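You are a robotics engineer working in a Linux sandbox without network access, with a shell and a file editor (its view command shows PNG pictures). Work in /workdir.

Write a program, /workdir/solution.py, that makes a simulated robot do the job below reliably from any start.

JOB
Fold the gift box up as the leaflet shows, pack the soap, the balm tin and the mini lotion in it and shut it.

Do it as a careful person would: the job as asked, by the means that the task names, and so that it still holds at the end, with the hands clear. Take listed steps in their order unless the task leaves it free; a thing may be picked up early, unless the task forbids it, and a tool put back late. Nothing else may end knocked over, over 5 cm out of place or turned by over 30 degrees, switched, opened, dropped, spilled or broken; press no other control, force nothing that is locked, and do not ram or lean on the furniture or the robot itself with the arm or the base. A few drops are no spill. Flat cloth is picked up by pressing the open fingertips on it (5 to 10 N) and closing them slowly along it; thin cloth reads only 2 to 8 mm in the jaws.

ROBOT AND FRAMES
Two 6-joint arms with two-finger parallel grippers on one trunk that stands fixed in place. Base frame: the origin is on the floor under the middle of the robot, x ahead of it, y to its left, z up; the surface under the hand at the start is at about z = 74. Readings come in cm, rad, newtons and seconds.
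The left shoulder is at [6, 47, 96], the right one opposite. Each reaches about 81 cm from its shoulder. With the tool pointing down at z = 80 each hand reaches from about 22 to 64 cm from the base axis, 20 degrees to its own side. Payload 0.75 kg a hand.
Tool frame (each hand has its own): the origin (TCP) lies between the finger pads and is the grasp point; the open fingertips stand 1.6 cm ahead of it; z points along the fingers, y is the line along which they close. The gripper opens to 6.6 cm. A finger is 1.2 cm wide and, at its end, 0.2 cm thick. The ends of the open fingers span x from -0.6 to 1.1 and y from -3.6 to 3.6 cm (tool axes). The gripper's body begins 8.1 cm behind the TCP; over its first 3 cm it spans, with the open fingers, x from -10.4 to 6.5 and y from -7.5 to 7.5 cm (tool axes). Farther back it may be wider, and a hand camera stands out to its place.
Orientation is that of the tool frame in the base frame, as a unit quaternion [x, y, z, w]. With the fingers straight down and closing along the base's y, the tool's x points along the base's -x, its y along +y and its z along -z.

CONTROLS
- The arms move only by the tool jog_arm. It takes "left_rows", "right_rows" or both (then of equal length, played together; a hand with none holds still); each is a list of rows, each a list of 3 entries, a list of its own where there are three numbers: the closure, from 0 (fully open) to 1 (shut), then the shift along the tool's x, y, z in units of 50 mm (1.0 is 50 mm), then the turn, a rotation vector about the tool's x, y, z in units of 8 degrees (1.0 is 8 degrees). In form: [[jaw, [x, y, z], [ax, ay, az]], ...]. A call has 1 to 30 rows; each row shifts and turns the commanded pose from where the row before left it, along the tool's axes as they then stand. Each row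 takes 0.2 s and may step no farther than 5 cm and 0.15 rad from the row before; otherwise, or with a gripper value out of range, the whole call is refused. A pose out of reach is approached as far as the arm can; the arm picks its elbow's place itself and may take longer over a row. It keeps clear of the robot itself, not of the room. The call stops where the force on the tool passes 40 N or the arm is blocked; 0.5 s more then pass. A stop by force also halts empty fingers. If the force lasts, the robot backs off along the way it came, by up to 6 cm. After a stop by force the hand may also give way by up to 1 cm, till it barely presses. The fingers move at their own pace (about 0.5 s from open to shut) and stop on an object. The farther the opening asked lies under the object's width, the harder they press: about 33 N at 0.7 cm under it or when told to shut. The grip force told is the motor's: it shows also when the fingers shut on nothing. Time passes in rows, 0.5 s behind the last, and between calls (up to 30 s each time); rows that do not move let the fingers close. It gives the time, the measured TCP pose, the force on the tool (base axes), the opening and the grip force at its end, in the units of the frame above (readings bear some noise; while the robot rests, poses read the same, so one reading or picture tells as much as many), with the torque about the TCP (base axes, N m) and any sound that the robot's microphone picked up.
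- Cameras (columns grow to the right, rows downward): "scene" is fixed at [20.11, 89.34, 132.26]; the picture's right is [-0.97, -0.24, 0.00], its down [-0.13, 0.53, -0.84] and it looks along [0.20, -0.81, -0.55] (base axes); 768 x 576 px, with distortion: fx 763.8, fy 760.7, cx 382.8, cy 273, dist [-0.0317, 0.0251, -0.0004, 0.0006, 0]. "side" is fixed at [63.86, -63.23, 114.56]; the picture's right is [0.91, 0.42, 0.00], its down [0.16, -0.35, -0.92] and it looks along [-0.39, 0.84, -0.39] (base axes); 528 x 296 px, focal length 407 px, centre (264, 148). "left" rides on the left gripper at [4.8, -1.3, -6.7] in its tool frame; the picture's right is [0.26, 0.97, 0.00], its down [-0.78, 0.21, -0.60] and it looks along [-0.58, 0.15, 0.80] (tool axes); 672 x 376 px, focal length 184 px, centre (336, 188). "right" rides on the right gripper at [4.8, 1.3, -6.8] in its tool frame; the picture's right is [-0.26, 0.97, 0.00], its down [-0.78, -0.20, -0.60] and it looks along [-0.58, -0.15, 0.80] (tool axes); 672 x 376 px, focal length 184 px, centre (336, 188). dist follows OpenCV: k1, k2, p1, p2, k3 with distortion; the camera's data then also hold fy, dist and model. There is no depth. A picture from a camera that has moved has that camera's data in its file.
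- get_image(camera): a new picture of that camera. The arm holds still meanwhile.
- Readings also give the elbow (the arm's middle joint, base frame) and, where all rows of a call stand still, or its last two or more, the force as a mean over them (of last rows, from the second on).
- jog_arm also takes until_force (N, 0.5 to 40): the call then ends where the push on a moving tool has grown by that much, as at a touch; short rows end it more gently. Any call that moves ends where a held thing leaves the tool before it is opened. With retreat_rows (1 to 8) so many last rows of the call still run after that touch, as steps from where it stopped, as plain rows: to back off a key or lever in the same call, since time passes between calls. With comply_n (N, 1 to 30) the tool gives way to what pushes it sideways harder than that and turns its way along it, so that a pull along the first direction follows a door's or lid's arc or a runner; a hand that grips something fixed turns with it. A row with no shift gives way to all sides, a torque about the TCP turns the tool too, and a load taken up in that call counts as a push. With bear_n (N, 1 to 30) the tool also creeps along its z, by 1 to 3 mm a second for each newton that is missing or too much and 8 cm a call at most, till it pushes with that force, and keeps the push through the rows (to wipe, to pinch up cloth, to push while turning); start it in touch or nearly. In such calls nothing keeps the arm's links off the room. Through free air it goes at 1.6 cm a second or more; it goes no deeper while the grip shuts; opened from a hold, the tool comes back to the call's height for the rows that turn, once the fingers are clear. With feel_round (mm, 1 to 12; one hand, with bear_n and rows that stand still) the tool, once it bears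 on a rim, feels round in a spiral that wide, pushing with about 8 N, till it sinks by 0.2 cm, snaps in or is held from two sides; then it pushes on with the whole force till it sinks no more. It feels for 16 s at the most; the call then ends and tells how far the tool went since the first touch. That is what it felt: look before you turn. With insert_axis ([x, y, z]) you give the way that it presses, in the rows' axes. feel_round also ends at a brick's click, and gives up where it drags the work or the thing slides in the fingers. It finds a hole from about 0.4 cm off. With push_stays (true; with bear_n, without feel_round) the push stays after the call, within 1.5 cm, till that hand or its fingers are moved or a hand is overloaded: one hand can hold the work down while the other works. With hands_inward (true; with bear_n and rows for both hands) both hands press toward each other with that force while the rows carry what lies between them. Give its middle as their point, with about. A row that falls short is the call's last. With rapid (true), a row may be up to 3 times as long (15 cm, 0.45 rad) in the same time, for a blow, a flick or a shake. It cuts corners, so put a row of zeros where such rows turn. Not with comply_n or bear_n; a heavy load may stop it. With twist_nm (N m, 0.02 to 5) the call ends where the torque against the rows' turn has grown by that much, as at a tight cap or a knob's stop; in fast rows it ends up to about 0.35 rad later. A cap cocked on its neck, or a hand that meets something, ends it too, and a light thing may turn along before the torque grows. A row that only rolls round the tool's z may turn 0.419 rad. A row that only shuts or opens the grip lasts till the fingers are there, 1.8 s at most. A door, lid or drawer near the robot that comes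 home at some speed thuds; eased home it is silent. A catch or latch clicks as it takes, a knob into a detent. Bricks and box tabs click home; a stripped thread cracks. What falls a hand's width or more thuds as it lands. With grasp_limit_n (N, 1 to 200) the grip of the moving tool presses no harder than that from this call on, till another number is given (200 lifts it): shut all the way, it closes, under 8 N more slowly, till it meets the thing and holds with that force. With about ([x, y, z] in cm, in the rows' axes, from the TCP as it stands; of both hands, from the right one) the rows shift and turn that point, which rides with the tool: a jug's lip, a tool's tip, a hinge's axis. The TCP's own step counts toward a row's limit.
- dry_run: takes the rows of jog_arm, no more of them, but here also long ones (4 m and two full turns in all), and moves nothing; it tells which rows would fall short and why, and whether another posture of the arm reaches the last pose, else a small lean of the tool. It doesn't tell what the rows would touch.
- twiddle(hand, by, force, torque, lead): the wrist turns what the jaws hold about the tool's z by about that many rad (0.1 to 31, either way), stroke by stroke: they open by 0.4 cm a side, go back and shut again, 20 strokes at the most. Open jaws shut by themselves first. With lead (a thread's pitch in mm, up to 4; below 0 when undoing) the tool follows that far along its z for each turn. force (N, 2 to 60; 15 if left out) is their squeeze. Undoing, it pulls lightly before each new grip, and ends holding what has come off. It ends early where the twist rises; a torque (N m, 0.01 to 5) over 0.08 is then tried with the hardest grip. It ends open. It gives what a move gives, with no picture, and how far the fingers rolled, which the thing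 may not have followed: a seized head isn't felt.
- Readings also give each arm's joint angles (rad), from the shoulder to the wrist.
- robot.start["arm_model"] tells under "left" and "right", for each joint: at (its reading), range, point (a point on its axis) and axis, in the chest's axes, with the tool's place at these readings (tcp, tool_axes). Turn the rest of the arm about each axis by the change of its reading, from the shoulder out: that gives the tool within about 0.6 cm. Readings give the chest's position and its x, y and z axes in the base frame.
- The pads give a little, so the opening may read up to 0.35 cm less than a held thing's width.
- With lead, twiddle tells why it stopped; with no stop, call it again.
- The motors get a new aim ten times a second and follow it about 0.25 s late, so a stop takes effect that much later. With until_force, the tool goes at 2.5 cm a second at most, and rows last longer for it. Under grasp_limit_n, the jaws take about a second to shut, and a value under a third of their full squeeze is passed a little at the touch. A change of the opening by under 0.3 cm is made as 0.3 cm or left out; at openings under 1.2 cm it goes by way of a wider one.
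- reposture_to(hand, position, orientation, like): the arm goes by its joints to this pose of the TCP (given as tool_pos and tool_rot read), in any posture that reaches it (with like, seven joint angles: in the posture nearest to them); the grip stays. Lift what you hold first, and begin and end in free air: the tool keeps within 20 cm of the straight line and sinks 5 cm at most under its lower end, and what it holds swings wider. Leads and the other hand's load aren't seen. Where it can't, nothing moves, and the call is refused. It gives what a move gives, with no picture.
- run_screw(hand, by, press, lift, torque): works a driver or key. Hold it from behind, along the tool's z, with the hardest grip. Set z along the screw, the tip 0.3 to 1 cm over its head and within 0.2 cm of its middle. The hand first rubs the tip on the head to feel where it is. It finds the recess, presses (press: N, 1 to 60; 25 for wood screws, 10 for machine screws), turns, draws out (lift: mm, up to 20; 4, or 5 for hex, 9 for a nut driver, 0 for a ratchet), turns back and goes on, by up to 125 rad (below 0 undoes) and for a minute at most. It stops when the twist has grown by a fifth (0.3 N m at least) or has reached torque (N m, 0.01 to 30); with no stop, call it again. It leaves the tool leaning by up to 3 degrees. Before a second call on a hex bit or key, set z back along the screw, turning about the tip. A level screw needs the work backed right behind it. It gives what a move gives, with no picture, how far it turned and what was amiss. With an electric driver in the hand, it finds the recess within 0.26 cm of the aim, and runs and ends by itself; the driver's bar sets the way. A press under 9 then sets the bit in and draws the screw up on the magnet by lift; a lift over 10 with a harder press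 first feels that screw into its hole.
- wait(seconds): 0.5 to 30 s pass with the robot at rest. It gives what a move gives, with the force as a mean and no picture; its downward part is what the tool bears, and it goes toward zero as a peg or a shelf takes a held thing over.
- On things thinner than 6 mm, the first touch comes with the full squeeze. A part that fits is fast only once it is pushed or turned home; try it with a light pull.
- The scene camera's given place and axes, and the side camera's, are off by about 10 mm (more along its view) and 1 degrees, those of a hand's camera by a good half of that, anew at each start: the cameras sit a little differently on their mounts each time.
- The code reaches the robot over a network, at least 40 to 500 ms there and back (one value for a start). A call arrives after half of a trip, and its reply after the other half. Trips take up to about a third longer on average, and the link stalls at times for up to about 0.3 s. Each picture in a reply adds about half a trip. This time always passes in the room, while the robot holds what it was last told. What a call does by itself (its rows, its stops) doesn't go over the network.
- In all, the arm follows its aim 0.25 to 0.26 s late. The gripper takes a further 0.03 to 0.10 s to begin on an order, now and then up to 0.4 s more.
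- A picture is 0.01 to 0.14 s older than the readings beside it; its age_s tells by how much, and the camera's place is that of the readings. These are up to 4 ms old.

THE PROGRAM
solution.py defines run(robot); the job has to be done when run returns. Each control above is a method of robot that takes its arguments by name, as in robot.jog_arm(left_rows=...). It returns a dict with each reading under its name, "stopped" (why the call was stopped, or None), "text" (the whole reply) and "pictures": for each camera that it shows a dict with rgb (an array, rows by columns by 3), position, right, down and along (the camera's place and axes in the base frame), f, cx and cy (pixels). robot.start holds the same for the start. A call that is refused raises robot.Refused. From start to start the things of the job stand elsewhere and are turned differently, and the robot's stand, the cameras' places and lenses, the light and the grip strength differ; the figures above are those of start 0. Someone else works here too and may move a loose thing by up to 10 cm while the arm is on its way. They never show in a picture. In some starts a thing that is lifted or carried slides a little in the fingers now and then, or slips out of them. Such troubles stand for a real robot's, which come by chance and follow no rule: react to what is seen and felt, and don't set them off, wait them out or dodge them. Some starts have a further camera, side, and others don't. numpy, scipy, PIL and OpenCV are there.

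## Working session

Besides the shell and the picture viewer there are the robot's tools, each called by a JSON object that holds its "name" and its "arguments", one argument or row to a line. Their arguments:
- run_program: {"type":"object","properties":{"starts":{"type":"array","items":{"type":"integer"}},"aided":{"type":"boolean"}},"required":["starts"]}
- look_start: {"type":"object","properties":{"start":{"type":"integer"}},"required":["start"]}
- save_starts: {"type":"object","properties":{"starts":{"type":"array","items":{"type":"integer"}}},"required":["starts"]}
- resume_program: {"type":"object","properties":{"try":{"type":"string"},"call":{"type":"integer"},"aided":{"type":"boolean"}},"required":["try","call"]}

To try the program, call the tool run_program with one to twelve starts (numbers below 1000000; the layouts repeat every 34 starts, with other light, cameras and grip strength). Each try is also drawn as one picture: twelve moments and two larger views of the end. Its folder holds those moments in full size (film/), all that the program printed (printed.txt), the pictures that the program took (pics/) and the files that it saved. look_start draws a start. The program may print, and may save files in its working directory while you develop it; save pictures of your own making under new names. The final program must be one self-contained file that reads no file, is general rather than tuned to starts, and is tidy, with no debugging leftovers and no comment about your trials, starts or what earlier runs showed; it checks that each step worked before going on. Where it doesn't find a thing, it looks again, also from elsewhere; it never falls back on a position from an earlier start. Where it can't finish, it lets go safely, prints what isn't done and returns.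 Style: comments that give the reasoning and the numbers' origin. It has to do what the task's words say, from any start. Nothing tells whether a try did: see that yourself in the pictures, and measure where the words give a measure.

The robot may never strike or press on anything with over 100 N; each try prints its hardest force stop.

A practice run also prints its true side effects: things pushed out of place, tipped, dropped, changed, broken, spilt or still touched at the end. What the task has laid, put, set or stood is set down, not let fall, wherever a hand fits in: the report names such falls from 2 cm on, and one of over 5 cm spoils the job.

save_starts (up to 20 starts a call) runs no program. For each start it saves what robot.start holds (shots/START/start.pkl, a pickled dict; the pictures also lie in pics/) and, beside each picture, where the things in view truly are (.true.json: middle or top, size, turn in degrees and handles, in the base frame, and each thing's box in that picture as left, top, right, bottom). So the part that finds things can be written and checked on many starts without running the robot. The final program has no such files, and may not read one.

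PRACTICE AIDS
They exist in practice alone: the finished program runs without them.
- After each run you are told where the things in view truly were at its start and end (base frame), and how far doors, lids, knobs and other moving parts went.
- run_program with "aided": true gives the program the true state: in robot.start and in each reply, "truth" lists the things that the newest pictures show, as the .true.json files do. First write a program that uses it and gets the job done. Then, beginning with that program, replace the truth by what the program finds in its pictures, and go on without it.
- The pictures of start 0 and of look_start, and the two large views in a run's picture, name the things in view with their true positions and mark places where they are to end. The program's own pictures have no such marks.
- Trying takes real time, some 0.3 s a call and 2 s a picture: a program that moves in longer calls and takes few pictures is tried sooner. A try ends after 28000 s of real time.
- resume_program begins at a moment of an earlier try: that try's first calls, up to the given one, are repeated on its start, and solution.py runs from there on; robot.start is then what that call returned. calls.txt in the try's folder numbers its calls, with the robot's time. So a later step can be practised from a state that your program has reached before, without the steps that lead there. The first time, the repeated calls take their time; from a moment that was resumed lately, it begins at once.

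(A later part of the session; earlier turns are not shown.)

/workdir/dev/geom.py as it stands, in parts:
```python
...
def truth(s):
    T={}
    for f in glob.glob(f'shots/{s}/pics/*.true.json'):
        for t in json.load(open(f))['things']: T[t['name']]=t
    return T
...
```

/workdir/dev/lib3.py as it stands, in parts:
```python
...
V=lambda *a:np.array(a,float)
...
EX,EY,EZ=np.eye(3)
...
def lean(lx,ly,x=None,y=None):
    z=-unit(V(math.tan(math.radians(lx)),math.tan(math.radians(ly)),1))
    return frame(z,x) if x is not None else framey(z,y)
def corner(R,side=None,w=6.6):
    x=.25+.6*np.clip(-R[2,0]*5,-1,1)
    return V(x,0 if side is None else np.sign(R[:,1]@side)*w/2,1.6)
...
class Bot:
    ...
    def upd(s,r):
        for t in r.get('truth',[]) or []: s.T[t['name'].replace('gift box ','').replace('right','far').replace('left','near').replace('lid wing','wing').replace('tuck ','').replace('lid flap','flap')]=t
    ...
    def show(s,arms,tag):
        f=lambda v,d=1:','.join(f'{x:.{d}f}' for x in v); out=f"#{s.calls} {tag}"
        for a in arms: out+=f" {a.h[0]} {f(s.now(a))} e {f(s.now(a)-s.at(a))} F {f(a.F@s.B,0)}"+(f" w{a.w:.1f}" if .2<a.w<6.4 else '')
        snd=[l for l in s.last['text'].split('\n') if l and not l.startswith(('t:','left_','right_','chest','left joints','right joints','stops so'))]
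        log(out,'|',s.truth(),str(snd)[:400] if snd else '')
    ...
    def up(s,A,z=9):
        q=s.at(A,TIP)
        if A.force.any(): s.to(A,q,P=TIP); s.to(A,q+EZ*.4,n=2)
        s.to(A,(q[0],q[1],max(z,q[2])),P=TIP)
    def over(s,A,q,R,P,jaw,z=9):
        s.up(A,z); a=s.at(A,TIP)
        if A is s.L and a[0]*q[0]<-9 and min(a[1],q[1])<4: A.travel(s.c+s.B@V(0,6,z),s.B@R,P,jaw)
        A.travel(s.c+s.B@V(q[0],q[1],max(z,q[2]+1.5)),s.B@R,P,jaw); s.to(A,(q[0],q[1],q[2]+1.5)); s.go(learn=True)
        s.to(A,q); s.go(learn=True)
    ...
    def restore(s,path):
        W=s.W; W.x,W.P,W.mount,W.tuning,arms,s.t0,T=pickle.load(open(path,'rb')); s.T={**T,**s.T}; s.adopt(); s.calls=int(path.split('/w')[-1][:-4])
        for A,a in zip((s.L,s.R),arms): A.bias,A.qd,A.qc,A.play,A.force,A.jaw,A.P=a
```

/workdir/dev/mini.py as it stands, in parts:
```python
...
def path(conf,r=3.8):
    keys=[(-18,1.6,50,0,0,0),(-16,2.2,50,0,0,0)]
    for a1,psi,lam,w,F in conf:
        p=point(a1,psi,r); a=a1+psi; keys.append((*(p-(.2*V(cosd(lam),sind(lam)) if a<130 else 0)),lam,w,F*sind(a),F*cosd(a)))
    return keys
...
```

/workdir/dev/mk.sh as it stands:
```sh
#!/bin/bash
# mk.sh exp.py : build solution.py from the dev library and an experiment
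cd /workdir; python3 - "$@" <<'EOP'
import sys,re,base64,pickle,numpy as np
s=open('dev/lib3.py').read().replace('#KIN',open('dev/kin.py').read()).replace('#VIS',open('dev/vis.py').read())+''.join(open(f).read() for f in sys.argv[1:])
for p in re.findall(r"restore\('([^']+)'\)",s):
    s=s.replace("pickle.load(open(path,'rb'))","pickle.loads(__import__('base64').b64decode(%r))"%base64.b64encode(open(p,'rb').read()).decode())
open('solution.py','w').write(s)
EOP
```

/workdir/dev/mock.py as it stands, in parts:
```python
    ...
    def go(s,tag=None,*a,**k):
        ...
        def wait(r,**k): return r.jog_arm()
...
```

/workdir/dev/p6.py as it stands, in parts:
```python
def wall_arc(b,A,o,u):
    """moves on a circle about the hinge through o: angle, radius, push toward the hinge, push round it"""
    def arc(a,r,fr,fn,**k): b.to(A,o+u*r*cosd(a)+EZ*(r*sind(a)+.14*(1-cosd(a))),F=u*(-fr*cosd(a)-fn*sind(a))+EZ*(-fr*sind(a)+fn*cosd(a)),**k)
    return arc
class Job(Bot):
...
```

View /workdir/pics/s.png

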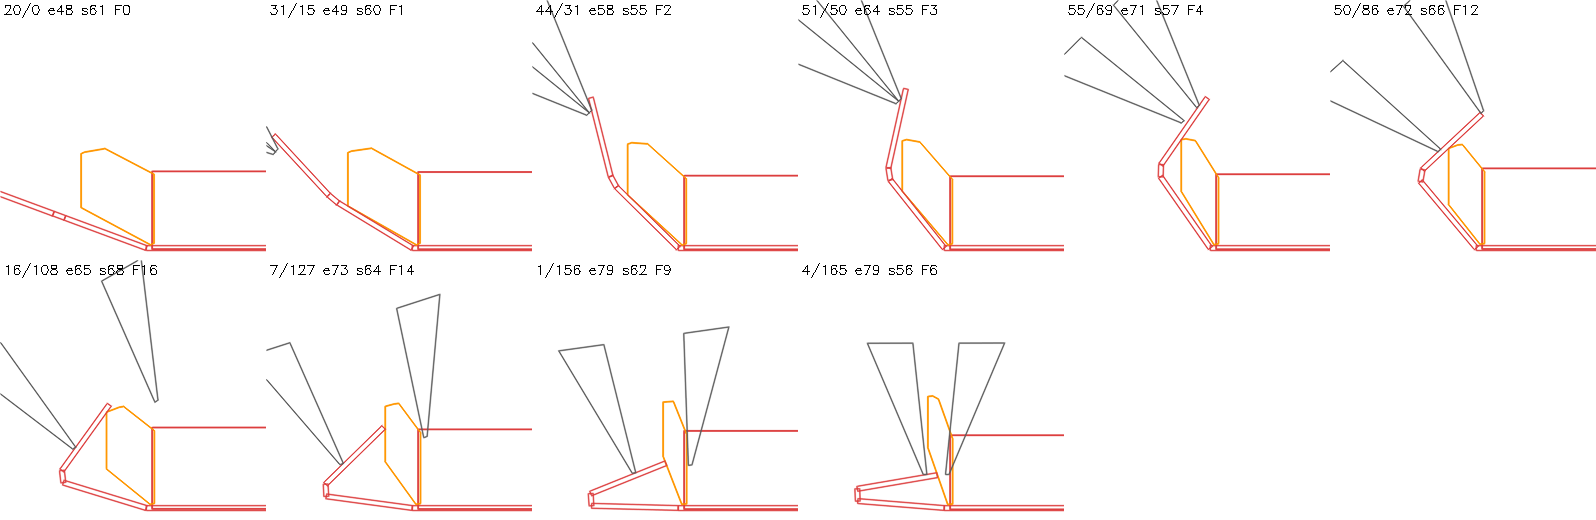

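```bash
cd /workdir; python3 - <<'E'
import sys; sys.path.insert(0,'dev')
from geom import truth
T=truth(33)
for n,t in T.items():
    if 'gift' in n and ('right' in n or 'wall' in n or n=='gift box' or 'flap' in n or n.endswith('lid')): print({k:v for k,v in t.items() if k not in('box','handles')})
E
ls runs | tail -12; grep -h "over\|rest" runs/024*/log.txt | head; grep -h "over" runs/028*/log.txt runs/031*/log.txt | head
```

```text
{'name': 'gift box', 'centre': [36.6, 10.9, 74.1], 'size': [17.3, 13.8, 0.3], 'yaw': -13.0, 'tilt': 0, 'foot_top_z': [74.0, 74.3]}
{'name': 'gift box front wall', 'centre': [34.5, 1.8, 74.1], 'moves': 'turns', 'axis': [-0.97, 0.23, 0.0], 'pivot': [35.0, 4.2, 74.1], 'now': -0.0, 'shut_open': [90.0, 0.0]}
{'name': 'gift box wall top', 'centre': [33.8, -0.8, 74.1], 'moves': 'turns', 'axis': [-0.97, 0.23, 0.0], 'pivot': [33.9, -0.5, 74.1], 'now': -0.0, 'shut_open': [90.0, 0.0]}
{'name': 'gift box back wall', 'centre': [38.8, 20.0, 74.1], 'moves': 'turns', 'axis': [0.97, -0.23, 0.0], 'pivot': [38.2, 17.6, 74.1], 'now': -0.0, 'shut_open': [90.0, 0.0]}
{'name': 'gift box inner wall', 'centre': [33.2, -3.5, 74.1], 'moves': 'turns', 'axis': [-0.97, 0.23, 0.0], 'pivot': [33.8, -1.1, 74.1], 'now': 0.0, 'shut_open': [90.0, 0.0]}
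{'name': 'gift box right side', 'centre': [47.4, 8.4, 74.1], 'moves': 'turns', 'axis': [-0.23, -0.97, 0.0], 'pivot': [45.1, 8.9, 74.1], 'now': 0.0, 'shut_open': [90.0, 0.0]}
{'name': 'gift box right front ear', 'centre': [45.2, -0.9, 74.1], 'moves': 'turns', 'axis': [-0.97, 0.23, 0.0], 'pivot': [45.9, 2.0, 74.1], 'now': -0.0, 'shut_open': [90.0, 0.0]}
{'name': 'gift box right back ear', 'centre': [49.5, 17.4, 74.1], 'moves': 'turns', 'axis': [0.97, -0.23, 0.0], 'pivot': [49.0, 14.7, 74.1], 'now': 0.0, 'shut_open': [90.0, 0.0]}
{'name': 'gift box lid', 'centre': [40.8, 28.5, 74.1], 'moves': 'turns', 'axis': [0.97, -0.23, 0.0], 'pivot': [39.3, 22.3, 74.1], 'now': -0.0, 'shut_open': [90.0, 0.0]}
020_start33
021_start33
022_start33
023_start33
024_start33
025_start33
026_start33
027_start33
028_start33
029_start33
030_start33
031_start33
#67 over l 5.7,1.6,2.7 e 0.3,-0.4,0.7 F 5,0,14 w3.0 | -0.0,-0.1,0.5 fbe=-8 ffe=-8 fs=140 
#69 rest l 8.3,1.2,9.0 e -0.2,-0.3,-0.0 F 0,0,-2 w3.0 | -0.0,-0.0,0.5 fbe=-10 ffe=-10 fs=76 
#122 over l -5.3,2.6,1.5 e 0.0,0.6,-0.5 F -2,0,2 w2.9 | 0.2,-0.0,-0.0 fbe=-10 ffe=-10 fs=76 
#124 rest l -8.6,1.5,8.8 e -0.0,-0.0,-0.2 F -0,0,-2 w2.9 | 0.2,-0.0,-0.0 fbe=-10 ffe=-10 fs=76 
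#135 rest l -7.8,9.0,8.6 e 0.1,0.0,0.1 F -0,-1,-2 | -0.3,-0.0,-0.8 fbe=-10 ffe=-10 fs=76 
#142 rest l 8.4,8.3,8.7 e 0.5,-0.7,0.2 F -1,-1,-2 | -0.2,-0.1,-0.7 fbe=90 ffe=-10 fs=72 
#149 rest l 8.4,-8.8,8.6 e 0.5,0.2,0.1 F 0,-1,-2 | -0.6,-0.0,-0.4 fbe=90 ffe=90 fs=70 
#156 rest l -7.2,-8.6,8.8 e 0.7,0.4,0.3 F -0,-0,-2 | -0.0,0.0,0.2 fbe=90 ffe=90 fs=70 
#67 over l 6.0,0.8,2.7 e 0.2,-0.2,0.0 F 9,-3,2 w3.1 | -0.0,-0.2,0.2 fbe=-3 ffe=-3 fs=137 
#113 over l -5.1,1.8,3.0 e 0.7,-0.2,0.3 F -2,0,2 w3.0 | 0.1,0.0,-0.1 fs=70 
#91 over l -5.8,2.1,2.7 e 0.0,0.1,0.0 F -6,0,8 w3.0 | 0.1,0.1,0.3 fs=70 ns=136 
```

```bash
cd /workdir; cat runs/031_start33/log.txt | cut -c1-220; cat dev/e19.py dev/e20.py; ls runs/031_start33 runs/028_start33 | tr '\n' ' '
```

```text
#73 butt l -13.4,-3.1,-0.1 e -0.5,-0.1,-0.1 F -13,5,11 w4.8 | -0.0,-0.1,-0.2 fs=70 
#74 butt l -13.2,-3.1,-0.1 e -0.5,-0.1,-0.2 F -12,4,9 w4.1 | 0.2,-0.1,-0.2 fs=70 
#75 lift l -12.8,-3.1,1.9 e -0.0,0.0,0.1 F -11,-0,-3 w4.1 r -0.9,-6.5,0.2 e 0.1,0.1,-0.1 F 5,2,23 | 0.3,-0.2,-0.2 fs=70 ns=24 
#76 free l -13.5,-3.0,1.1 e 0.5,0.1,0.3 F 0,1,-2 r -0.8,-6.5,0.2 e 0.1,0.1,-0.1 F 2,2,24 | 0.4,-0.2,-1.2 fs=70 ns=8 
#77 see left n51 0.96 fs=75 ns=4 | 0.2,0.3,-0.4 fs=70 ns=8
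#79 scoop l -9.1,2.3,4.1 e 0.9,0.3,0.6 F -1,-0,-3 | 0.6,0.1,-1.4 fs=70 ns=12 
#80 see left n90 0.96 fs=75 ns=10 | 0.1,-0.0,0.2 fs=70 ns=12
#84 butt l -12.9,-3.1,-0.0 e -0.1,-0.1,-0.1 F -7,1,2 w4.5 | 0.2,-0.0,0.2 fs=70 ns=12 
#85 lift l -11.8,-3.1,2.2 e 0.7,0.0,0.3 F -7,-3,-2 w4.5 r -0.9,-6.4,0.2 e 0.5,-0.2,-0.1 F 6,-0,22 | 0.2,-0.0,0.2 fs=70 ns=42 
#86 free l -13.7,-3.1,1.1 e 0.1,0.1,0.2 F -0,1,-2 r -0.9,-6.4,0.2 e 0.4,-0.1,-0.1 F -2,-2,23 | 0.2,-0.0,0.2 fs=70 ns=18 
#87 see left n50 0.91 fs=75 ns=5 | 0.1,0.7,0.3 fs=70 ns=18
#89 scoop l -10.0,2.1,3.6 e -0.0,0.1,0.1 F -3,1,-4 | 0.1,0.7,0.3 fs=70 ns=71 
#90 see left n66 0.99 fs=75 ns=74 | 0.1,0.1,0.3 fs=70 ns=71
#91 over l -5.8,2.1,2.7 e 0.0,0.1,0.0 F -6,0,8 w3.0 | 0.1,0.1,0.3 fs=70 ns=136 
#92 rest l -10.3,1.4,9.0 e -0.0,-0.1,0.0 F 1,0,-2 w3.0 | 0.1,0.1,0.3 fs=70 ns=68 
#93 see left n117 0.98 fs=75 ns=71 | 0.1,0.1,0.3 fs=70 ns=68
#96 hold r 0.0,-14.2,0.2 e 0.0,-0.2,-0.1 F -4,-8,32 | 0.1,0.2,0.3 fs=70 ns=68 
#97 see left n122 0.94 fs=75 ns=71 | 0.1,0.0,0.4 fs=70 ns=68
#100 ear80 l -5.3,8.1,3.0 e 0.4,-0.1,0.6 F 4,-0,0 w6.1 | 0.2,0.0,0.4 fs=70 nbe=84 ns=77 
#101 ear120 l -5.9,3.5,2.4 e -0.0,0.1,-0.0 F -1,2,1 w6.0 | 0.2,0.0,0.4 fs=70 nbe=141 ns=70 
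#102 pinch l -8.8,3.1,2.6 e 0.2,-0.1,0.2 F 0,-0,-2 w1.3 | 0.2,0.0,0.4 fs=70 nbe=167 ns=73 
#103 rest l -8.7,9.1,8.5 e -0.1,0.1,-0.0 F 0,-0,-2 | 0.2,0.0,0.4 fs=70 nbe=89 ns=65 
#104 see left n114 0.97 fs=74 ns=68 nbe=98 | 0.2,-0.0,0.5 fs=70 nbe=89 ns=65
#107 ear80 l 5.5,7.4,2.5 e -0.2,-0.8,0.1 F -5,2,1 w6.0 | 0.2,-0.0,0.5 fbe=92 fs=70 nbe=89 ns=65 
#108 ear120 l 5.7,2.5,2.6 e -0.2,-0.9,0.2 F -5,3,1 w6.0 | 0.2,-0.0,0.5 fbe=135 fs=68 nbe=89 ns=65 
#109 pinch l 8.6,2.3,2.4 e -0.4,-0.9,-0.0 F 2,-1,0 w1.5 | 0.0,0.1,0.5 T1 fbe=167 fs=77 nbe=89 ns=65 
#110 rest l 8.6,8.4,8.5 e -0.0,-0.6,0.0 F 0,-0,-2 | 0.0,0.1,0.5 fbe=91 fs=67 nbe=89 ns=65 
#111 see left n151 0.92 fs=70 fbe=89 ns=68 nbe=99 | 0.0,-0.3,0.3 fbe=91 fs=67 nbe=89 ns=65
#114 ear80 l 6.3,-8.5,3.1 e 0.6,-0.3,0.7 F -5,1,7 w6.0 | -1.0,0.0,3.3 fbe=91 ffe=83 fs=92 nbe=89 ns=65 
#115 ear120 l 6.9,-3.1,2.6 e 1.0,0.3,0.2 F 4,-3,-2 w6.0 | -1.0,0.0,3.3 fbe=91 ffe=153 fs=68 nbe=89 ns=65 
#116 pinch l 9.9,-3.1,3.0 e 0.9,0.1,0.6 F -3,3,9 w1.7 | -1.0,0.0,3.3 fbe=91 ffe=172 fs=57 nbe=89 ns=65 
#117 rest l 9.4,-8.6,8.6 e 0.8,0.4,0.1 F -0,-0,-2 | -1.0,0.0,3.3 fbe=91 ffe=92 fs=57 nbe=89 ns=65 
#118 see left n146 0.88 fs=60 ffe=89 fbe=93 ns=68 nbe=98 | -0.1,-0.0,-0.2 fbe=91 ffe=92 fs=57 nbe=89 ns=65
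#121 ear80 l -5.0,-7.9,3.0 e 0.7,0.3,0.6 F 3,-3,1 w6.0 | 0.2,-0.0,-1.2 fbe=91 ffe=92 fs=57 nbe=89 nfe=97 ns=90 
#122 ear120 l -5.9,-3.4,2.5 e 0.0,0.0,0.1 F 1,-3,-1 w6.0 | 0.2,-0.0,-1.2 fbe=91 ffe=92 fs=57 nbe=89 nfe=142 ns=69 
#123 pinch l -9.0,-3.2,2.6 e 0.0,0.0,0.2 F 1,-3,0 w1.5 | 0.2,-0.0,-1.2 fbe=91 ffe=92 fs=57 nbe=89 nfe=168 ns=73 
#124 rest l -8.5,-8.7,8.5 e 0.1,0.3,0.0 F 1,0,-2 | 0.2,-0.0,-1.2 fbe=91 ffe=92 fs=57 nbe=89 nfe=89 ns=62 
#125 see left n166 0.87 fs=60 ffe=91 fbe=93 ns=65 nfe=89 nbe=98 | 0.1,0.0,-0.2 fbe=91 ffe=92 fs=57 nbe=89 nfe=89 ns=62
#126 see scene n161 0.89 fs=59 ffe=90 fbe=92 ns=65 nfe=88 nbe=98 | 0.1,0.2,-0.2 fbe=91 ffe=92 fs=57 nbe=89 nfe=89 ns=62
def run(robot):
    b=Job(robot); L,R=b.L,b.R; b.restore('runs/028_start33/w69.pkl')
    L.travel(b.c+b.B@V(-13.5,9,7),b.B@lean(-9,36,x=-EY),TIP,0)
    b.side('near_side',lean(-9,36,x=-EY),-3,2)
    b.hold(R,0,-14,lean(-5,-42,x=-EY),22); b.check('left')
    for sg,e,lx,ly in((-1,1,-10,0),(1,1,15,10),(1,-1,-5,18),(-1,-1,-5,14)):
        b.ear(L,sg,e,lean(lx,ly,x=-EY)); n='far' if sg>0 else 'near'; b.check('left',**{n+'_side':(67,6),n+('_back' if e>0 else '_front')+'_ear':(88,8,0,100)})
    b.check('scene')
def run(robot):
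    b=Job(robot); L,R=b.L,b.R; b.restore('runs/031_start33/w126.pkl')
    if not R.force.any(): b.hold(R,0,-14,lean(-5,-35,x=-EY),22)
    b.tilt_front(); b.front_up(); b.shift(L,39,12.5); b.roll()
runs/028_start33: calls.txt film film.png log.txt pics printed.txt solution.py w101.pkl w109.pkl w11.pkl w112.pkl w115.pkl w119.pkl w126.pkl w13.pkl w133.pkl w15.pkl w17.pkl w20.pkl w22.pkl w24.pkl w26.pkl w28.pkl w3.pkl w30.pkl w32.pkl w34.pkl w36.pkl w44.pkl w48.pkl w5.pkl w56.pkl w63.pkl w66.pkl w69.pkl w7.pkl w76.pkl w83.pkl w86.pkl w9.pkl w93.pkl  runs/031_start33: calls.txt film film.png log.txt pics printed.txt solution.py w104.pkl w111.pkl w118.pkl w125.pkl w126.pkl w77.pkl w80.pkl w87.pkl w90.pkl w93.pkl w97.pkl 
```

```bash
cd /workdir; cat > dev/e22.py <<'E'
def run(robot):
    b=Job(robot); L,R=b.L,b.R; b.restore('runs/031_start33/w97.pkl'); A=L; need=lambda a:.355*(.45*a+14)
    for sg,Rr,y2 in((-1,lean(-9,30,x=-EY),2),(1,lean(12,25,x=-EY),1)):
        u=EX*sg; arc=wall_arc(b,A,V(sg*8.65,y2,0),u)
        b.over(A,V(sg*11.6,y2,3.3),Rr,corner(Rr,-u,1.5),1-1.5/6.6)
        arc(80,3.9,0,need(80)/4,n=3)
        for a in range(92,141,12): arc(a,3.9,0,need(a)/3.8)
        b.go('over')
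        if sg<0:
            for k in range(2): b.last=robot.wait(seconds=25); b.upd(b.last); b.show([A],'wait')
        else:
            for F in(12,17,22,27): arc(141+(F-7)*.3,3.9,0,F); b.go(f'F{F}')
        for a in range(125,60,-15): arc(a,4,0,max(0,(a-70)/10))
        arc(62,6.4,0,0); b.up(A,9); b.go('rest')
E
dev/mk.sh dev/p6.py dev/e22.py; python3 dev/mock.py 33; rm -f w*.pkl
```

```text
(no output)
```

{"name": "resume_program", "arguments": {
  "try": "runs/031_start33",
  "call": 97,
  "aided": true
}}

```text
start 33: the program ran to its end; ended at 222 s after 14 calls; force stops 0; side effects: gift inner is still touched; picture: runs/032_start33/film.png
truly, at the start (base frame, cm): gift box middle [36.6, 10.9, 74.1], turned -13.0 degrees; soap middle [41.5, -20.7, 75.9], turned 107.0 degrees; gift box inside top [36.7, 11.1, 74.3], turned -13.0 degrees; balm tin middle [50.0, -18.1, 75.8], turned 91.0 degrees; mini lotion middle [58.8, -17.5, 75.9], turned -174.0 degrees; gift box front wall middle [34.5, 1.8, 74.1], turned to -0.0 degrees (shut 90.0, open 0.0); gift box left side middle [25.9, 13.5, 74.1], turned to 0.0 degrees (shut 90.0, open 0.0); gift box wall top middle [33.8, -0.8, 74.1], turned to -0.0 degrees (shut 90.0, open 0.0); gift box back wall middle [38.8, 20.0, 74.1], turned to -0.0 degrees (shut 90.0, open 0.0); gift box left front ear middle [23.7, 4.2, 74.1], turned to -0.0 degrees (shut 90.0, open 0.0); gift box inner wall middle [33.2, -3.5, 74.1], turned to 0.0 degrees (shut 90.0, open 0.0); gift box left back ear middle [28.0, 22.5, 74.1], turned to 0.0 degrees (shut 90.0, open 0.0); gift box right side middle [47.4, 8.4, 74.1], turned to 0.0 degrees (shut 90.0, open 0.0); gift box right front ear middle [45.2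, -0.9, 74.1], turned to -0.0 degrees (shut 90.0, open 0.0); gift box right back ear middle [49.5, 17.4, 74.1], turned to 0.0 degrees (shut 90.0, open 0.0); gift box lid middle [40.8, 28.5, 74.1], turned to -0.0 degrees (shut 90.0, open 0.0)
truly, at the end (base frame, cm): gift box middle [41.2, 20.6, 74.2], turned 0.0 degrees; soap middle [41.5, -20.7, 75.9], turned 107.0 degrees; gift box inside top [41.2, 20.7, 74.3], turned 0.0 degrees; balm tin middle [50.0, -18.1, 75.8], turned 91.0 degrees; mini lotion middle [58.8, -17.5, 75.9], turned -174.0 degrees; gift box inner wall middle [41.2, 5.8, 74.1], turned to 0.6 degrees (shut 90.0, open 0.0); gift box wall top middle [41.2, 8.5, 74.1], turned to -0.5 degrees (shut 90.0, open 0.0); gift box front wall middle [41.2, 11.2, 74.1], turned to -0.0 degrees (shut 90.0, open 0.0); gift box right side middle [50.1, 20.6, 76.6], turned to 83.8 degrees (shut 90.0, open 0.0); gift box left front ear middle [32.3, 11.1, 76.5], turned to -0.4 degrees (shut 90.0, open 0.0); gift box right front ear middle [50.5, 11.1, 76.5], turned to -8.2 degrees (shut 90.0, open 0.0); gift box right back ear middle [50.5, 29.8, 76.5], turned to -8.3 degrees (shut 90.0, open 0.0); gift box left side middle [32.3, 20.6, 76.6], turned to 85.2 degrees (shut 90.0, open 0.0); leaflet middle [72.9, 26.2, 87.3], turned -76.0 degrees; gift box back wall middle [41.2, 29.9, 74.2], turned to 0.0 degrees (shut 90.0, open 0.0); gift box right lid wing middle [51.2, 39.0, 74.2], turned to 0.1 degrees (shut 90.0, open 0.0)
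truly, parts that move: gift box front wall turns from 90 (shut) to 0 (open) degrees: -0 at the start, -0.1 to 0.4 on the way, -0 at the end; gift box left side turns from 90 (shut) to 0 (open) degrees: 0 at the start, 0 to 142.9 on the way, 85.2 at the end; gift box wall top turns from 90 (shut) to 0 (open) degrees: -0 at the start, -0.6 to -0 on the way, -0.5 at the end; gift box back wall turns from 90 (shut) to 0 (open) degrees: -0 at the start, -0.4 to 0.1 on the way, 0 at the end; gift box left front ear turns from 90 (shut) to 0 (open) degrees: -0 at the start, -13.9 to 0.1 on the way, -0.4 at the end; gift box inner wall turns from 90 (shut) to 0 (open) degrees: 0 at the start, 0 to 0.7 on the way, 0.6 at the end; gift box left back ear turns from 90 (shut) to 0 (open) degrees: 0 at the start, -14.1 to 0.1 on the way, -0.2 at the end; gift box right side turns from 90 (shut) to 0 (open) degrees: 0 at the start, 0 to 147.2 on the way, 83.8 at the end
```

```bash
cd /workdir; cat $(dev/L)/log.txt
```

```text
#100 over l -5.6,2.1,2.7 e 0.1,0.1,-0.1 F -9,4,12 w1.4 | 0.1,0.0,0.4 fs=70 nbe=-3 nfe=-3 ns=139 
#100 wait l -5.6,2.1,2.7 e 0.1,0.1,-0.1 F -9,4,12 w1.4 | 0.2,0.0,-0.6 fs=70 nbe=-14 nfe=-13 ns=142 
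#100 wait l -5.6,2.1,2.7 e 0.1,0.1,-0.1 F -9,4,12 w1.4 | 0.3,0.0,-0.6 fs=70 nbe=-14 nfe=-14 ns=143 
#101 rest l -12.5,1.3,9.1 e -0.1,-0.2,0.1 F 0,0,-3 w1.5 | 0.3,0.0,-0.6 fs=70 ns=85 
#104 over l 6.2,0.9,2.8 e 0.5,-0.1,0.1 F 9,-2,1 w1.4 | 0.2,0.1,-0.6 fs=137 ns=85 
#105 F12 l 5.9,0.9,2.7 e 0.4,-0.1,0.1 F 9,-1,4 w1.4 | 0.1,0.1,0.4 fbe=-6 ffe=-6 fs=140 ns=85 
#106 F17 l 5.6,1.1,2.6 e 0.2,0.1,0.1 F 10,-1,7 w1.4 | -0.1,0.1,0.4 fbe=-10 ffe=-10 fs=142 ns=85 
#107 F22 l 5.4,1.1,2.4 e -0.0,0.1,-0.0 F 10,-0,12 w1.4 | -0.1,0.1,1.4 fbe=-16 ffe=-16 fs=145 ns=85 
#108 F27 l 5.2,1.1,2.3 e -0.1,0.1,-0.1 F 14,-2,17 w1.4 | -0.2,0.1,1.4 fbe=-22 ffe=-22 fs=147 ns=85 
#109 rest l 12.7,0.4,8.9 e 0.2,-0.0,-0.1 F 1,-1,-3 w1.5 | -0.3,0.2,1.4 fbe=-8 ffe=-8 fs=84 ns=85 
```

```bash
cd /workdir; cat > dev/e22.py <<'E'
def run(robot):
    b=Job(robot); L,R=b.L,b.R; b.restore('runs/031_start33/w97.pkl'); A=L; need=lambda a:.355*(.45*a+14)
    for sg,Rr,y2,plan in((-1,lean(-9,30,x=-EY),2,((105,60),(105,120),(130,5),(130,15),(130,60))),(1,lean(12,25,x=-EY),1,((140,3),(140,6),(140,12),(140,25),(140,60),(140,120)))):
        u=EX*sg; arc=wall_arc(b,A,V(sg*8.65,y2,0),u)
        b.over(A,V(sg*11.6,y2,3.3),Rr,corner(Rr,-u,1.5),1-1.5/6.6)
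        for top,t in plan:
            for a in np.linspace(75,top,6): arc(a,3.9,0,need(a)/3.8*np.clip((a-70)/60,0,1))
            b.go()
            while t>0: b.last=robot.wait(seconds=min(30,t)); t-=30
            b.upd(b.last); b.show([],f'held t={b.last["t"]}')
            for a in range(top-12,60,-12): arc(a,4,0,max(0,(a-80)/10))
            arc(60,4,0,0); b.go(); b.show([],'   rest')
        arc(62,6.4,0,0); b.up(A,9); b.go()
    b.last=robot.wait(seconds=30); b.upd(b.last); b.show([],'later')
E
dev/mk.sh dev/p6.py dev/e22.py; python3 dev/mock.py 33; rm -f w*.pkl
```

```text
(no output)
```

{"name": "resume_program", "arguments": {
  "try": "runs/031_start33",
  "call": 97,
  "aided": true
}}

```text
start 33: the program ran to its end; ended at 729 s after 49 calls; force stops 0; side effects: gift inner is still touched; picture: runs/033_start33/film.png
truly, at the start (base frame, cm): gift box middle [36.6, 10.9, 74.1], turned -13.0 degrees; soap middle [41.5, -20.7, 75.9], turned 107.0 degrees; gift box inside top [36.7, 11.1, 74.3], turned -13.0 degrees; balm tin middle [50.0, -18.1, 75.8], turned 91.0 degrees; mini lotion middle [58.8, -17.5, 75.9], turned -174.0 degrees; gift box front wall middle [34.5, 1.8, 74.1], turned to -0.0 degrees (shut 90.0, open 0.0); gift box left side middle [25.9, 13.5, 74.1], turned to 0.0 degrees (shut 90.0, open 0.0); gift box wall top middle [33.8, -0.8, 74.1], turned to -0.0 degrees (shut 90.0, open 0.0); gift box back wall middle [38.8, 20.0, 74.1], turned to -0.0 degrees (shut 90.0, open 0.0); gift box left front ear middle [23.7, 4.2, 74.1], turned to -0.0 degrees (shut 90.0, open 0.0); gift box inner wall middle [33.2, -3.5, 74.1], turned to 0.0 degrees (shut 90.0, open 0.0); gift box left back ear middle [28.0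, 22.5, 74.1], turned to 0.0 degrees (shut 90.0, open 0.0); gift box right side middle [47.4, 8.4, 74.1], turned to 0.0 degrees (shut 90.0, open 0.0); gift box right front ear middle [45.2, -0.9, 74.1], turned to -0.0 degrees (shut 90.0, open 0.0); gift box right back ear middle [49.5, 17.4, 74.1], turned to 0.0 degrees (shut 90.0, open 0.0); gift box lid middle [40.8, 28.5, 74.1], turned to -0.0 degrees (shut 90.0, open 0.0)
truly, at the end (base frame, cm): gift box middle [41.6, 20.6, 74.2], turned -1.0 degrees; soap middle [41.5, -20.7, 75.9], turned 107.0 degrees; gift box inside top [41.6, 20.8, 74.3], turned -1.0 degrees; balm tin middle [50.0, -18.1, 75.8], turned 91.0 degrees; mini lotion middle [58.8, -17.5, 75.9], turned -174.0 degrees; gift box inner wall middle [41.3, 5.8, 74.1], turned to 0.7 degrees (shut 90.0, open 0.0); gift box wall top middle [41.3, 8.5, 74.1], turned to -0.5 degrees (shut 90.0, open 0.0); gift box front wall middle [41.4, 11.3, 74.2], turned to -0.0 degrees (shut 90.0, open 0.0); gift box right side middle [51.3, 20.4, 76.3], turned to 65.0 degrees (shut 90.0, open 0.0); gift box left front ear middle [32.1, 11.3, 76.5], turned to -0.6 degrees (shut 90.0, open 0.0); gift box right front ear middle [51.1, 10.9, 76.3], turned to -1.1 degrees (shut 90.0, open 0.0); gift box right back ear middle [51.5, 29.7, 76.3], turned to -1.1 degrees (shut 90.0, open 0.0); gift box left side middle [32.3, 20.8, 76.5], turned to 75.5 degrees (shut 90.0, open 0.0); gift box back wall middle [41.8, 29.9, 74.2], turned to -0.1 degrees (shut 90.0, open 0.0); leaflet middle [72.9, 26.2, 87.3], turned -76.0 degrees; gift box right lid wing middle [51.9, 38.8, 74.2], turned to 0.0 degrees (shut 90.0, open 0.0)
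truly, parts that move: gift box front wall turns from 90 (shut) to 0 (open) degrees: -0 at the start, -0.1 to -0 on the way, -0 at the end; gift box left side turns from 90 (shut) to 0 (open) degrees: 0 at the start, 0 to 131.1 on the way, 75.5 at the end; gift box wall top turns from 90 (shut) to 0 (open) degrees: -0 at the start, -0.6 to -0 on the way, -0.5 at the end; gift box back wall turns from 90 (shut) to 0 (open) degrees: -0 at the start, -0.6 to -0 on the way, -0.1 at the end; gift box left front ear turns from 90 (shut) to 0 (open) degrees: -0 at the start, -1 to -0 on the way, -0.6 at the end; gift box inner wall turns from 90 (shut) to 0 (open) degrees: 0 at the start, 0 to 0.7 on the way, 0.7 at the end; gift box left back ear turns from 90 (shut) to 0 (open) degrees: 0 at the start, -1 to 0 on the way, -0.6 at the end; gift box right side turns from 90 (shut) to 0 (open) degrees: 0 at the start, 0 to 138.7 on the way, 65 at the end
```

```bash
cd /workdir; cat $(dev/L)/log.txt
```

```text
#100 held t=215.5 | 0.3,0.0,-0.6 fs=70 ns=110 
#101    rest | 0.3,0.1,-0.6 fs=70 ns=70 
#102 held t=341.0 | 0.4,0.1,-0.6 fs=70 ns=108 
#103    rest | 0.4,0.1,-0.6 fs=70 ns=68 
#104 held t=349.7 | 0.5,0.1,-0.6 fs=70 ns=130 
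#105    rest | 0.5,0.1,-0.6 fs=70 ns=74 
#106 held t=368.9 | 0.5,0.1,-0.6 fs=70 ns=130 
#107    rest | 0.5,0.1,-0.6 fs=70 ns=74 
#108 held t=433.6 | 0.6,0.1,-1.6 fs=69 ns=131 
#109    rest | 0.6,0.1,-1.6 fs=69 ns=76 
#113 held t=446.4 | 0.6,0.1,-1.6 fbe=-6 ffe=-6 fs=139 ns=76 
#114    rest | 0.5,0.1,-1.6 fs=69 ns=76 
#115 held t=456.7 | 0.5,0.1,-0.6 fbe=-4 ffe=-4 fs=137 ns=76 
#116    rest | 0.5,0.1,-0.6 fs=68 ns=76 
#117 held t=473.6 | 0.5,0.2,-0.6 fbe=-3 fs=136 ns=76 
#118    rest | 0.5,0.2,-0.6 fs=67 ns=76 
#119 held t=503.1 | 0.4,0.2,-0.6 fbe=-4 ffe=-4 fs=137 ns=76 
#120    rest | 0.4,0.2,-0.6 fs=67 ns=76 
#121 held t=568.1 | 0.3,0.2,-0.6 fs=136 ns=76 
#122    rest | 0.3,0.2,-0.6 fs=65 ns=76 
#123 held t=694.9 | 0.1,0.2,0.4 fs=133 ns=76 
#124    rest | 0.1,0.2,0.4 fs=63 ns=76 
#125 later | 0.1,0.2,0.4 fs=65 ns=76 
```

```bash
cd /workdir; ls runs/033_start33/film; grep -n "jog\|wait" runs/032_start33/calls.txt | tail -14 | cut -c1-150
```

```text
00_150s.png
01_215s.png
02_249s.png
03_310s.png
04_341s.png
05_403s.png
06_434s.png
07_503s.png
08_538s.png
09_603s.png
10_664s.png
11_729s.png
98:98 151.7 s jog_arm
99:99 152.5 s jog_arm
100:100 154.7 s jog_arm
101:101 180.3 s wait
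102:102 205.8 s wait
103:103 208.0 s jog_arm
104:104 211.6 s jog_arm
105:105 212.6 s jog_arm
106:106 214.7 s jog_arm
107:107 215.6 s jog_arm
108:108 216.7 s jog_arm
109:109 217.7 s jog_arm
110:110 218.6 s jog_arm
111:111 221.6 s jog_arm
```

View /workdir/runs/033_start33/film.png

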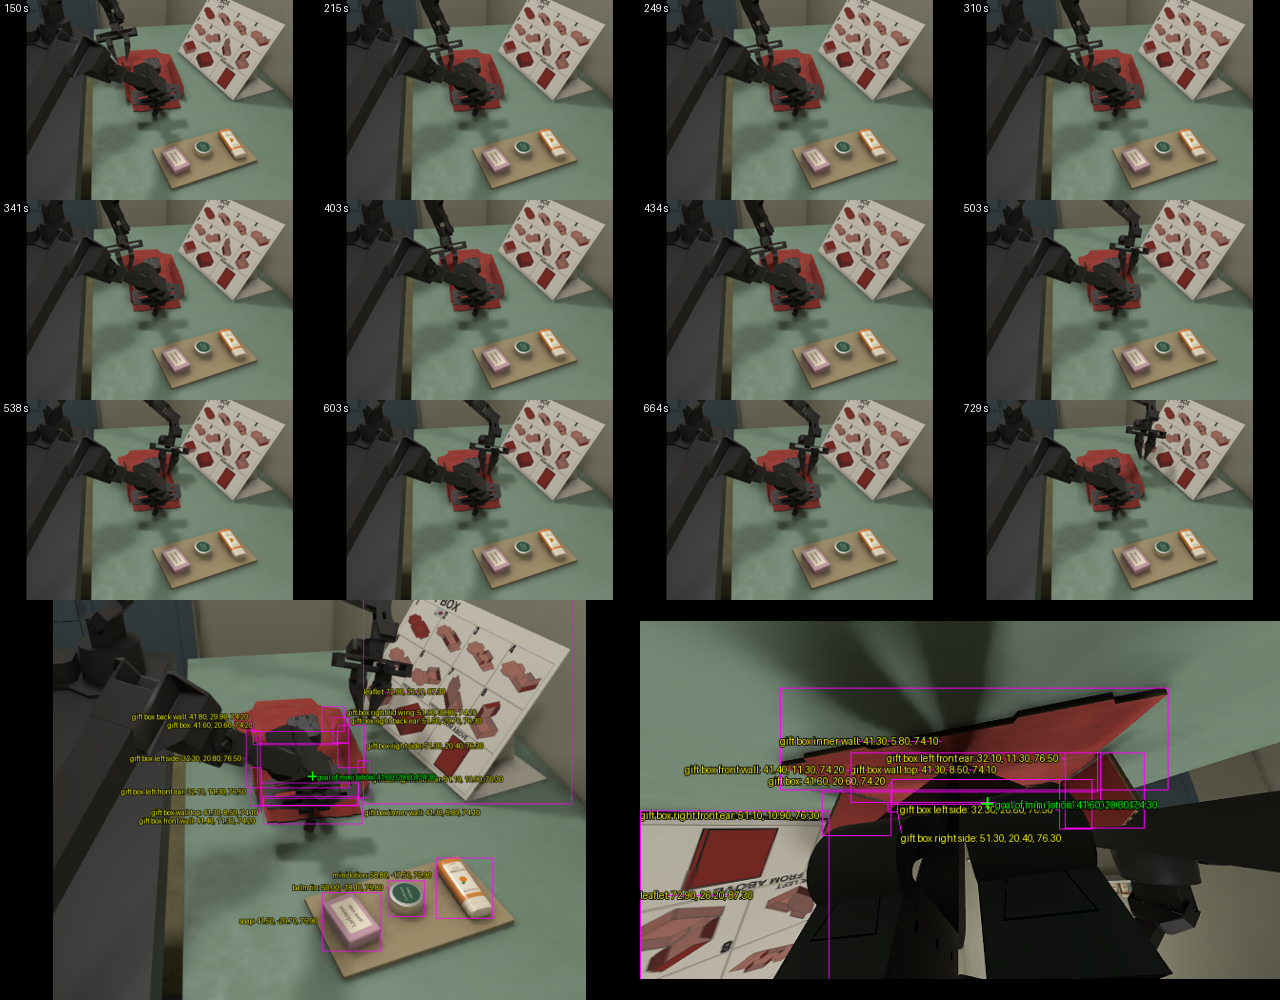

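```bash
cd /workdir; cat > dev/e22.py <<'E'
def run(robot):
    b=Job(robot); L,R=b.L,b.R; b.restore('runs/031_start33/w97.pkl'); A=L; need=lambda a:.355*(.45*a+14)
    for sg,Rr,y2,plan in((-1,lean(-9,30,x=-EY),2,((105,2),(135,2),(135,5))),(1,lean(12,25,x=-EY),1,((105,2),(135,2),(135,5)))):
        u=EX*sg; arc=wall_arc(b,A,V(sg*8.65,y2,0),u)
        b.over(A,V(sg*11.6,y2,3.3),Rr,corner(Rr,-u,0),1)
        for top,st in plan:
            for a in np.linspace(75,top,6): arc(a,3.9,0,need(a)/3.8*np.clip((a-70)/60,0,1))
            b.go('held')
            arc(105,4,0,2,n=5); b.go()
            for a in range(105-st,59,-st):
                arc(a,4,0,max(0,(a-85)/10),n=1)
                if a in(95,85,75,65): b.go(f' a{a}')
            b.go('   rest')
        arc(62,6.4,0,0); b.up(A,9); b.go()
    b.last=robot.wait(seconds=10); b.upd(b.last); b.show([],'later')
E
dev/mk.sh dev/p6.py dev/e22.py; python3 dev/mock.py 33; rm -f w*.pkl
```

```text
(no output)
```

{"name": "resume_program", "arguments": {
  "try": "runs/031_start33",
  "call": 97,
  "aided": true
}}

```text
start 33: the program ran to its end; ended at 229 s after 49 calls; force stops 0; side effects: gift inner is still touched; picture: runs/034_start33/film.png
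truly, at the start (base frame, cm): gift box middle [36.6, 10.9, 74.1], turned -13.0 degrees; soap middle [41.5, -20.7, 75.9], turned 107.0 degrees; gift box inside top [36.7, 11.1, 74.3], turned -13.0 degrees; balm tin middle [50.0, -18.1, 75.8], turned 91.0 degrees; mini lotion middle [58.8, -17.5, 75.9], turned -174.0 degrees; gift box front wall middle [34.5, 1.8, 74.1], turned to -0.0 degrees (shut 90.0, open 0.0); gift box left side middle [25.9, 13.5, 74.1], turned to 0.0 degrees (shut 90.0, open 0.0); gift box wall top middle [33.8, -0.8, 74.1], turned to -0.0 degrees (shut 90.0, open 0.0); gift box back wall middle [38.8, 20.0, 74.1], turned to -0.0 degrees (shut 90.0, open 0.0); gift box left front ear middle [23.7, 4.2, 74.1], turned to -0.0 degrees (shut 90.0, open 0.0); gift box inner wall middle [33.2, -3.5, 74.1], turned to 0.0 degrees (shut 90.0, open 0.0); gift box left back ear middle [28.0, 22.5, 74.1], turned to 0.0 degrees (shut 90.0, open 0.0); gift box right side middle [47.4, 8.4, 74.1], turned to 0.0 degrees (shut 90.0, open 0.0); gift box right front ear middle [45.2, -0.9, 74.1], turned to -0.0 degrees (shut 90.0, open 0.0); gift box right back ear middle [49.5, 17.4, 74.1], turned to 0.0 degrees (shut 90.0, open 0.0); gift box lid middle [40.8, 28.5, 74.1], turned to -0.0 degrees (shut 90.0, open 0.0)
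truly, at the end (base frame, cm): gift box middle [41.7, 20.5, 74.2], turned -1.0 degrees; soap middle [41.5, -20.7, 75.9], turned 107.0 degrees; gift box inside top [41.7, 20.6, 74.3], turned -1.0 degrees; balm tin middle [50.0, -18.1, 75.8], turned 91.0 degrees; mini lotion middle [58.8, -17.5, 75.9], turned -174.0 degrees; gift box inner wall middle [41.3, 5.7, 74.1], turned to 0.7 degrees (shut 90.0, open 0.0); gift box wall top middle [41.4, 8.4, 74.1], turned to -0.6 degrees (shut 90.0, open 0.0); gift box front wall middle [41.4, 11.1, 74.1], turned to -0.0 degrees (shut 90.0, open 0.0); gift box right side middle [51.0, 20.2, 76.5], turned to 74.6 degrees (shut 90.0, open 0.0); gift box left front ear middle [32.0, 11.2, 76.4], turned to -1.3 degrees (shut 90.0, open 0.0); gift box right front ear middle [50.8, 10.7, 76.4], turned to -1.3 degrees (shut 90.0, open 0.0); gift box right back ear middle [51.3, 29.5, 76.4], turned to -1.3 degrees (shut 90.0, open 0.0); gift box left side middle [32.3, 20.7, 76.5], turned to 73.2 degrees (shut 90.0, open 0.0); gift box back wall middle [41.9, 29.8, 74.2], turned to -0.0 degrees (shut 90.0, open 0.0); leaflet middle [72.9, 26.2, 87.3], turned -76.0 degrees; gift box right lid wing middle [52.1, 38.6, 74.2], turned to 0.1 degrees (shut 90.0, open 0.0)
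truly, parts that move: gift box front wall turns from 90 (shut) to 0 (open) degrees: -0 at the start, -0.1 to -0 on the way, -0 at the end; gift box left side turns from 90 (shut) to 0 (open) degrees: 0 at the start, 0 to 135.8 on the way, 73.2 at the end; gift box wall top turns from 90 (shut) to 0 (open) degrees: -0 at the start, -0.6 to -0 on the way, -0.6 at the end; gift box back wall turns from 90 (shut) to 0 (open) degrees: -0 at the start, -0.1 to -0 on the way, -0 at the end; gift box left front ear turns from 90 (shut) to 0 (open) degrees: -0 at the start, -1.4 to -0 on the way, -1.3 at the end; gift box inner wall turns from 90 (shut) to 0 (open) degrees: 0 at the start, 0 to 0.7 on the way, 0.7 at the end; gift box left back ear turns from 90 (shut) to 0 (open) degrees: 0 at the start, -1.4 to 0 on the way, -1.3 at the end; gift box right side turns from 90 (shut) to 0 (open) degrees: 0 at the start, 0 to 135.7 on the way, 74.6 at the end
```

```bash
cd /workdir; cat $(dev/L)/log.txt
```

```text
#100 held l -7.7,1.9,3.8 e -0.0,-0.1,-0.1 F -4,0,1 | 0.1,0.0,0.4 fs=70 ns=106 
#102  a95 l -8.2,1.8,4.3 e 0.1,-0.2,0.2 F 2,-1,-1 | 0.1,0.0,0.4 fs=70 ns=97 
#103  a85 l -8.9,1.8,4.3 e 0.1,-0.2,0.2 F 2,-1,-1 | 0.1,0.0,0.4 fs=70 ns=88 
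#104  a75 l -9.7,1.8,4.2 e 0.0,-0.2,0.2 F 2,-1,0 | 0.2,0.0,0.4 fs=70 ns=80 
#105  a65 l -10.2,1.8,4.0 e 0.1,-0.2,0.3 F 2,0,-1 | 0.2,0.0,0.4 fs=70 ns=72 
#106    rest l -10.6,1.7,3.9 e 0.0,-0.3,0.3 F 0,-1,1 | 0.2,0.0,0.4 fs=70 ns=68 
#107 held l -5.7,1.9,2.9 e 0.2,-0.1,-0.1 F -6,0,4 | 0.2,0.0,0.4 fs=70 ns=136 
#109  a95 l -8.2,1.9,4.4 e 0.1,-0.1,0.2 F 2,-1,-2 | 0.2,0.0,0.4 fs=70 ns=98 
#110  a85 l -8.9,1.9,4.3 e 0.1,-0.1,0.2 F 1,-0,-1 | 0.2,0.0,0.4 fs=70 ns=88 
#111  a75 l -9.6,1.8,4.1 e 0.1,-0.2,0.2 F 2,-0,-1 | 0.2,0.0,0.4 fs=70 ns=81 
#112  a65 l -10.3,1.9,3.9 e 0.1,-0.1,0.2 F 3,-0,-1 | 0.2,0.0,0.4 fs=70 ns=72 
#113    rest l -10.5,1.9,3.8 e 0.0,-0.1,0.2 F 2,-1,-1 | 0.2,0.0,0.4 fs=70 ns=71 
#114 held l -5.8,2.0,2.9 e 0.1,0.0,-0.1 F -4,-0,3 | 0.2,0.0,0.4 fs=70 ns=135 
#116  a95 l -8.2,1.8,4.4 e 0.1,-0.2,0.2 F 2,-1,-1 | 0.2,0.0,-0.6 fs=70 ns=96 
#117  a85 l -9.0,1.8,4.3 e 0.0,-0.2,0.2 F 2,-0,-1 | 0.2,0.0,-0.6 fs=70 ns=88 
#118  a75 l -9.6,1.8,4.2 e 0.1,-0.2,0.2 F 2,-0,-0 | 0.2,0.0,-0.6 fs=70 ns=80 
#119  a65 l -10.2,1.8,4.0 e 0.2,-0.2,0.3 F 3,-2,-1 | 0.2,0.0,-0.6 fs=70 ns=73 
#120    rest l -10.5,1.8,3.8 e 0.2,-0.2,0.3 F 1,-1,2 | 0.2,0.0,-0.6 fs=70 ns=73 
#124 held l 7.9,0.9,4.2 e 0.3,-0.1,0.2 F 7,-0,-2 | 0.2,0.0,-0.6 fs=107 ns=73 
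#126  a95 l 8.5,0.8,4.5 e 0.2,-0.2,0.3 F -3,1,2 | 0.2,0.0,0.4 fs=98 ns=73 
#127  a85 l 9.5,0.8,4.4 e 0.5,-0.2,0.3 F -4,1,1 | 0.2,0.0,0.4 fs=86 ns=73 
#128  a75 l 10.1,1.0,4.4 e 0.4,-0.0,0.4 F -5,1,2 | 0.2,0.0,0.4 fs=78 ns=73 
#129  a65 l 10.8,0.9,4.1 e 0.4,-0.1,0.4 F -5,2,1 | 0.2,0.0,0.4 fs=71 ns=73 
#130    rest l 11.0,0.8,3.9 e 0.4,-0.2,0.4 F -5,1,1 | 0.2,0.0,0.4 fs=70 ns=73 
#131 held l 6.1,0.9,3.0 e 0.2,-0.1,-0.0 F 7,-2,1 | 0.2,0.0,0.4 fs=135 ns=73 
#133  a95 l 8.6,0.9,4.3 e 0.3,-0.1,0.2 F -3,2,2 | 0.2,0.0,0.4 fs=96 ns=73 
#134  a85 l 9.5,0.9,4.4 e 0.5,-0.1,0.3 F -4,2,1 | 0.2,0.0,0.4 fs=85 ns=73 
#135  a75 l 10.2,0.9,4.3 e 0.5,-0.1,0.4 F -4,2,1 | 0.2,0.0,0.4 fs=78 ns=73 
#136  a65 l 10.9,0.9,4.1 e 0.5,-0.1,0.4 F -5,1,0 | 0.2,0.0,0.4 fs=73 ns=73 
#137    rest l 11.1,0.9,3.9 e 0.5,-0.1,0.3 F -5,1,1 | 0.2,0.0,0.4 fs=73 ns=73 
#138 held l 6.1,1.0,3.0 e 0.2,0.0,0.0 F 8,-2,-0 | 0.2,0.0,0.4 fs=136 ns=73 
#140  a95 l 8.7,0.9,4.4 e 0.4,-0.1,0.2 F -3,1,0 | 0.2,0.0,0.4 fs=96 ns=73 
#141  a85 l 9.6,0.9,4.4 e 0.6,-0.1,0.3 F -4,2,1 | 0.2,0.0,0.4 fs=86 ns=73 
#142  a75 l 10.1,1.0,4.3 e 0.4,-0.0,0.3 F -4,2,0 | 0.2,0.0,0.4 fs=78 ns=73 
#143  a65 l 10.8,1.0,4.0 e 0.4,-0.0,0.3 F -4,1,1 | 0.2,0.0,0.4 fs=75 ns=73 
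#144    rest l 11.2,1.0,3.9 e 0.5,-0.0,0.3 F -5,1,2 | 0.2,0.1,0.4 fs=75 ns=73 
#145 later | 0.2,0.1,0.4 fs=75 ns=73 
```

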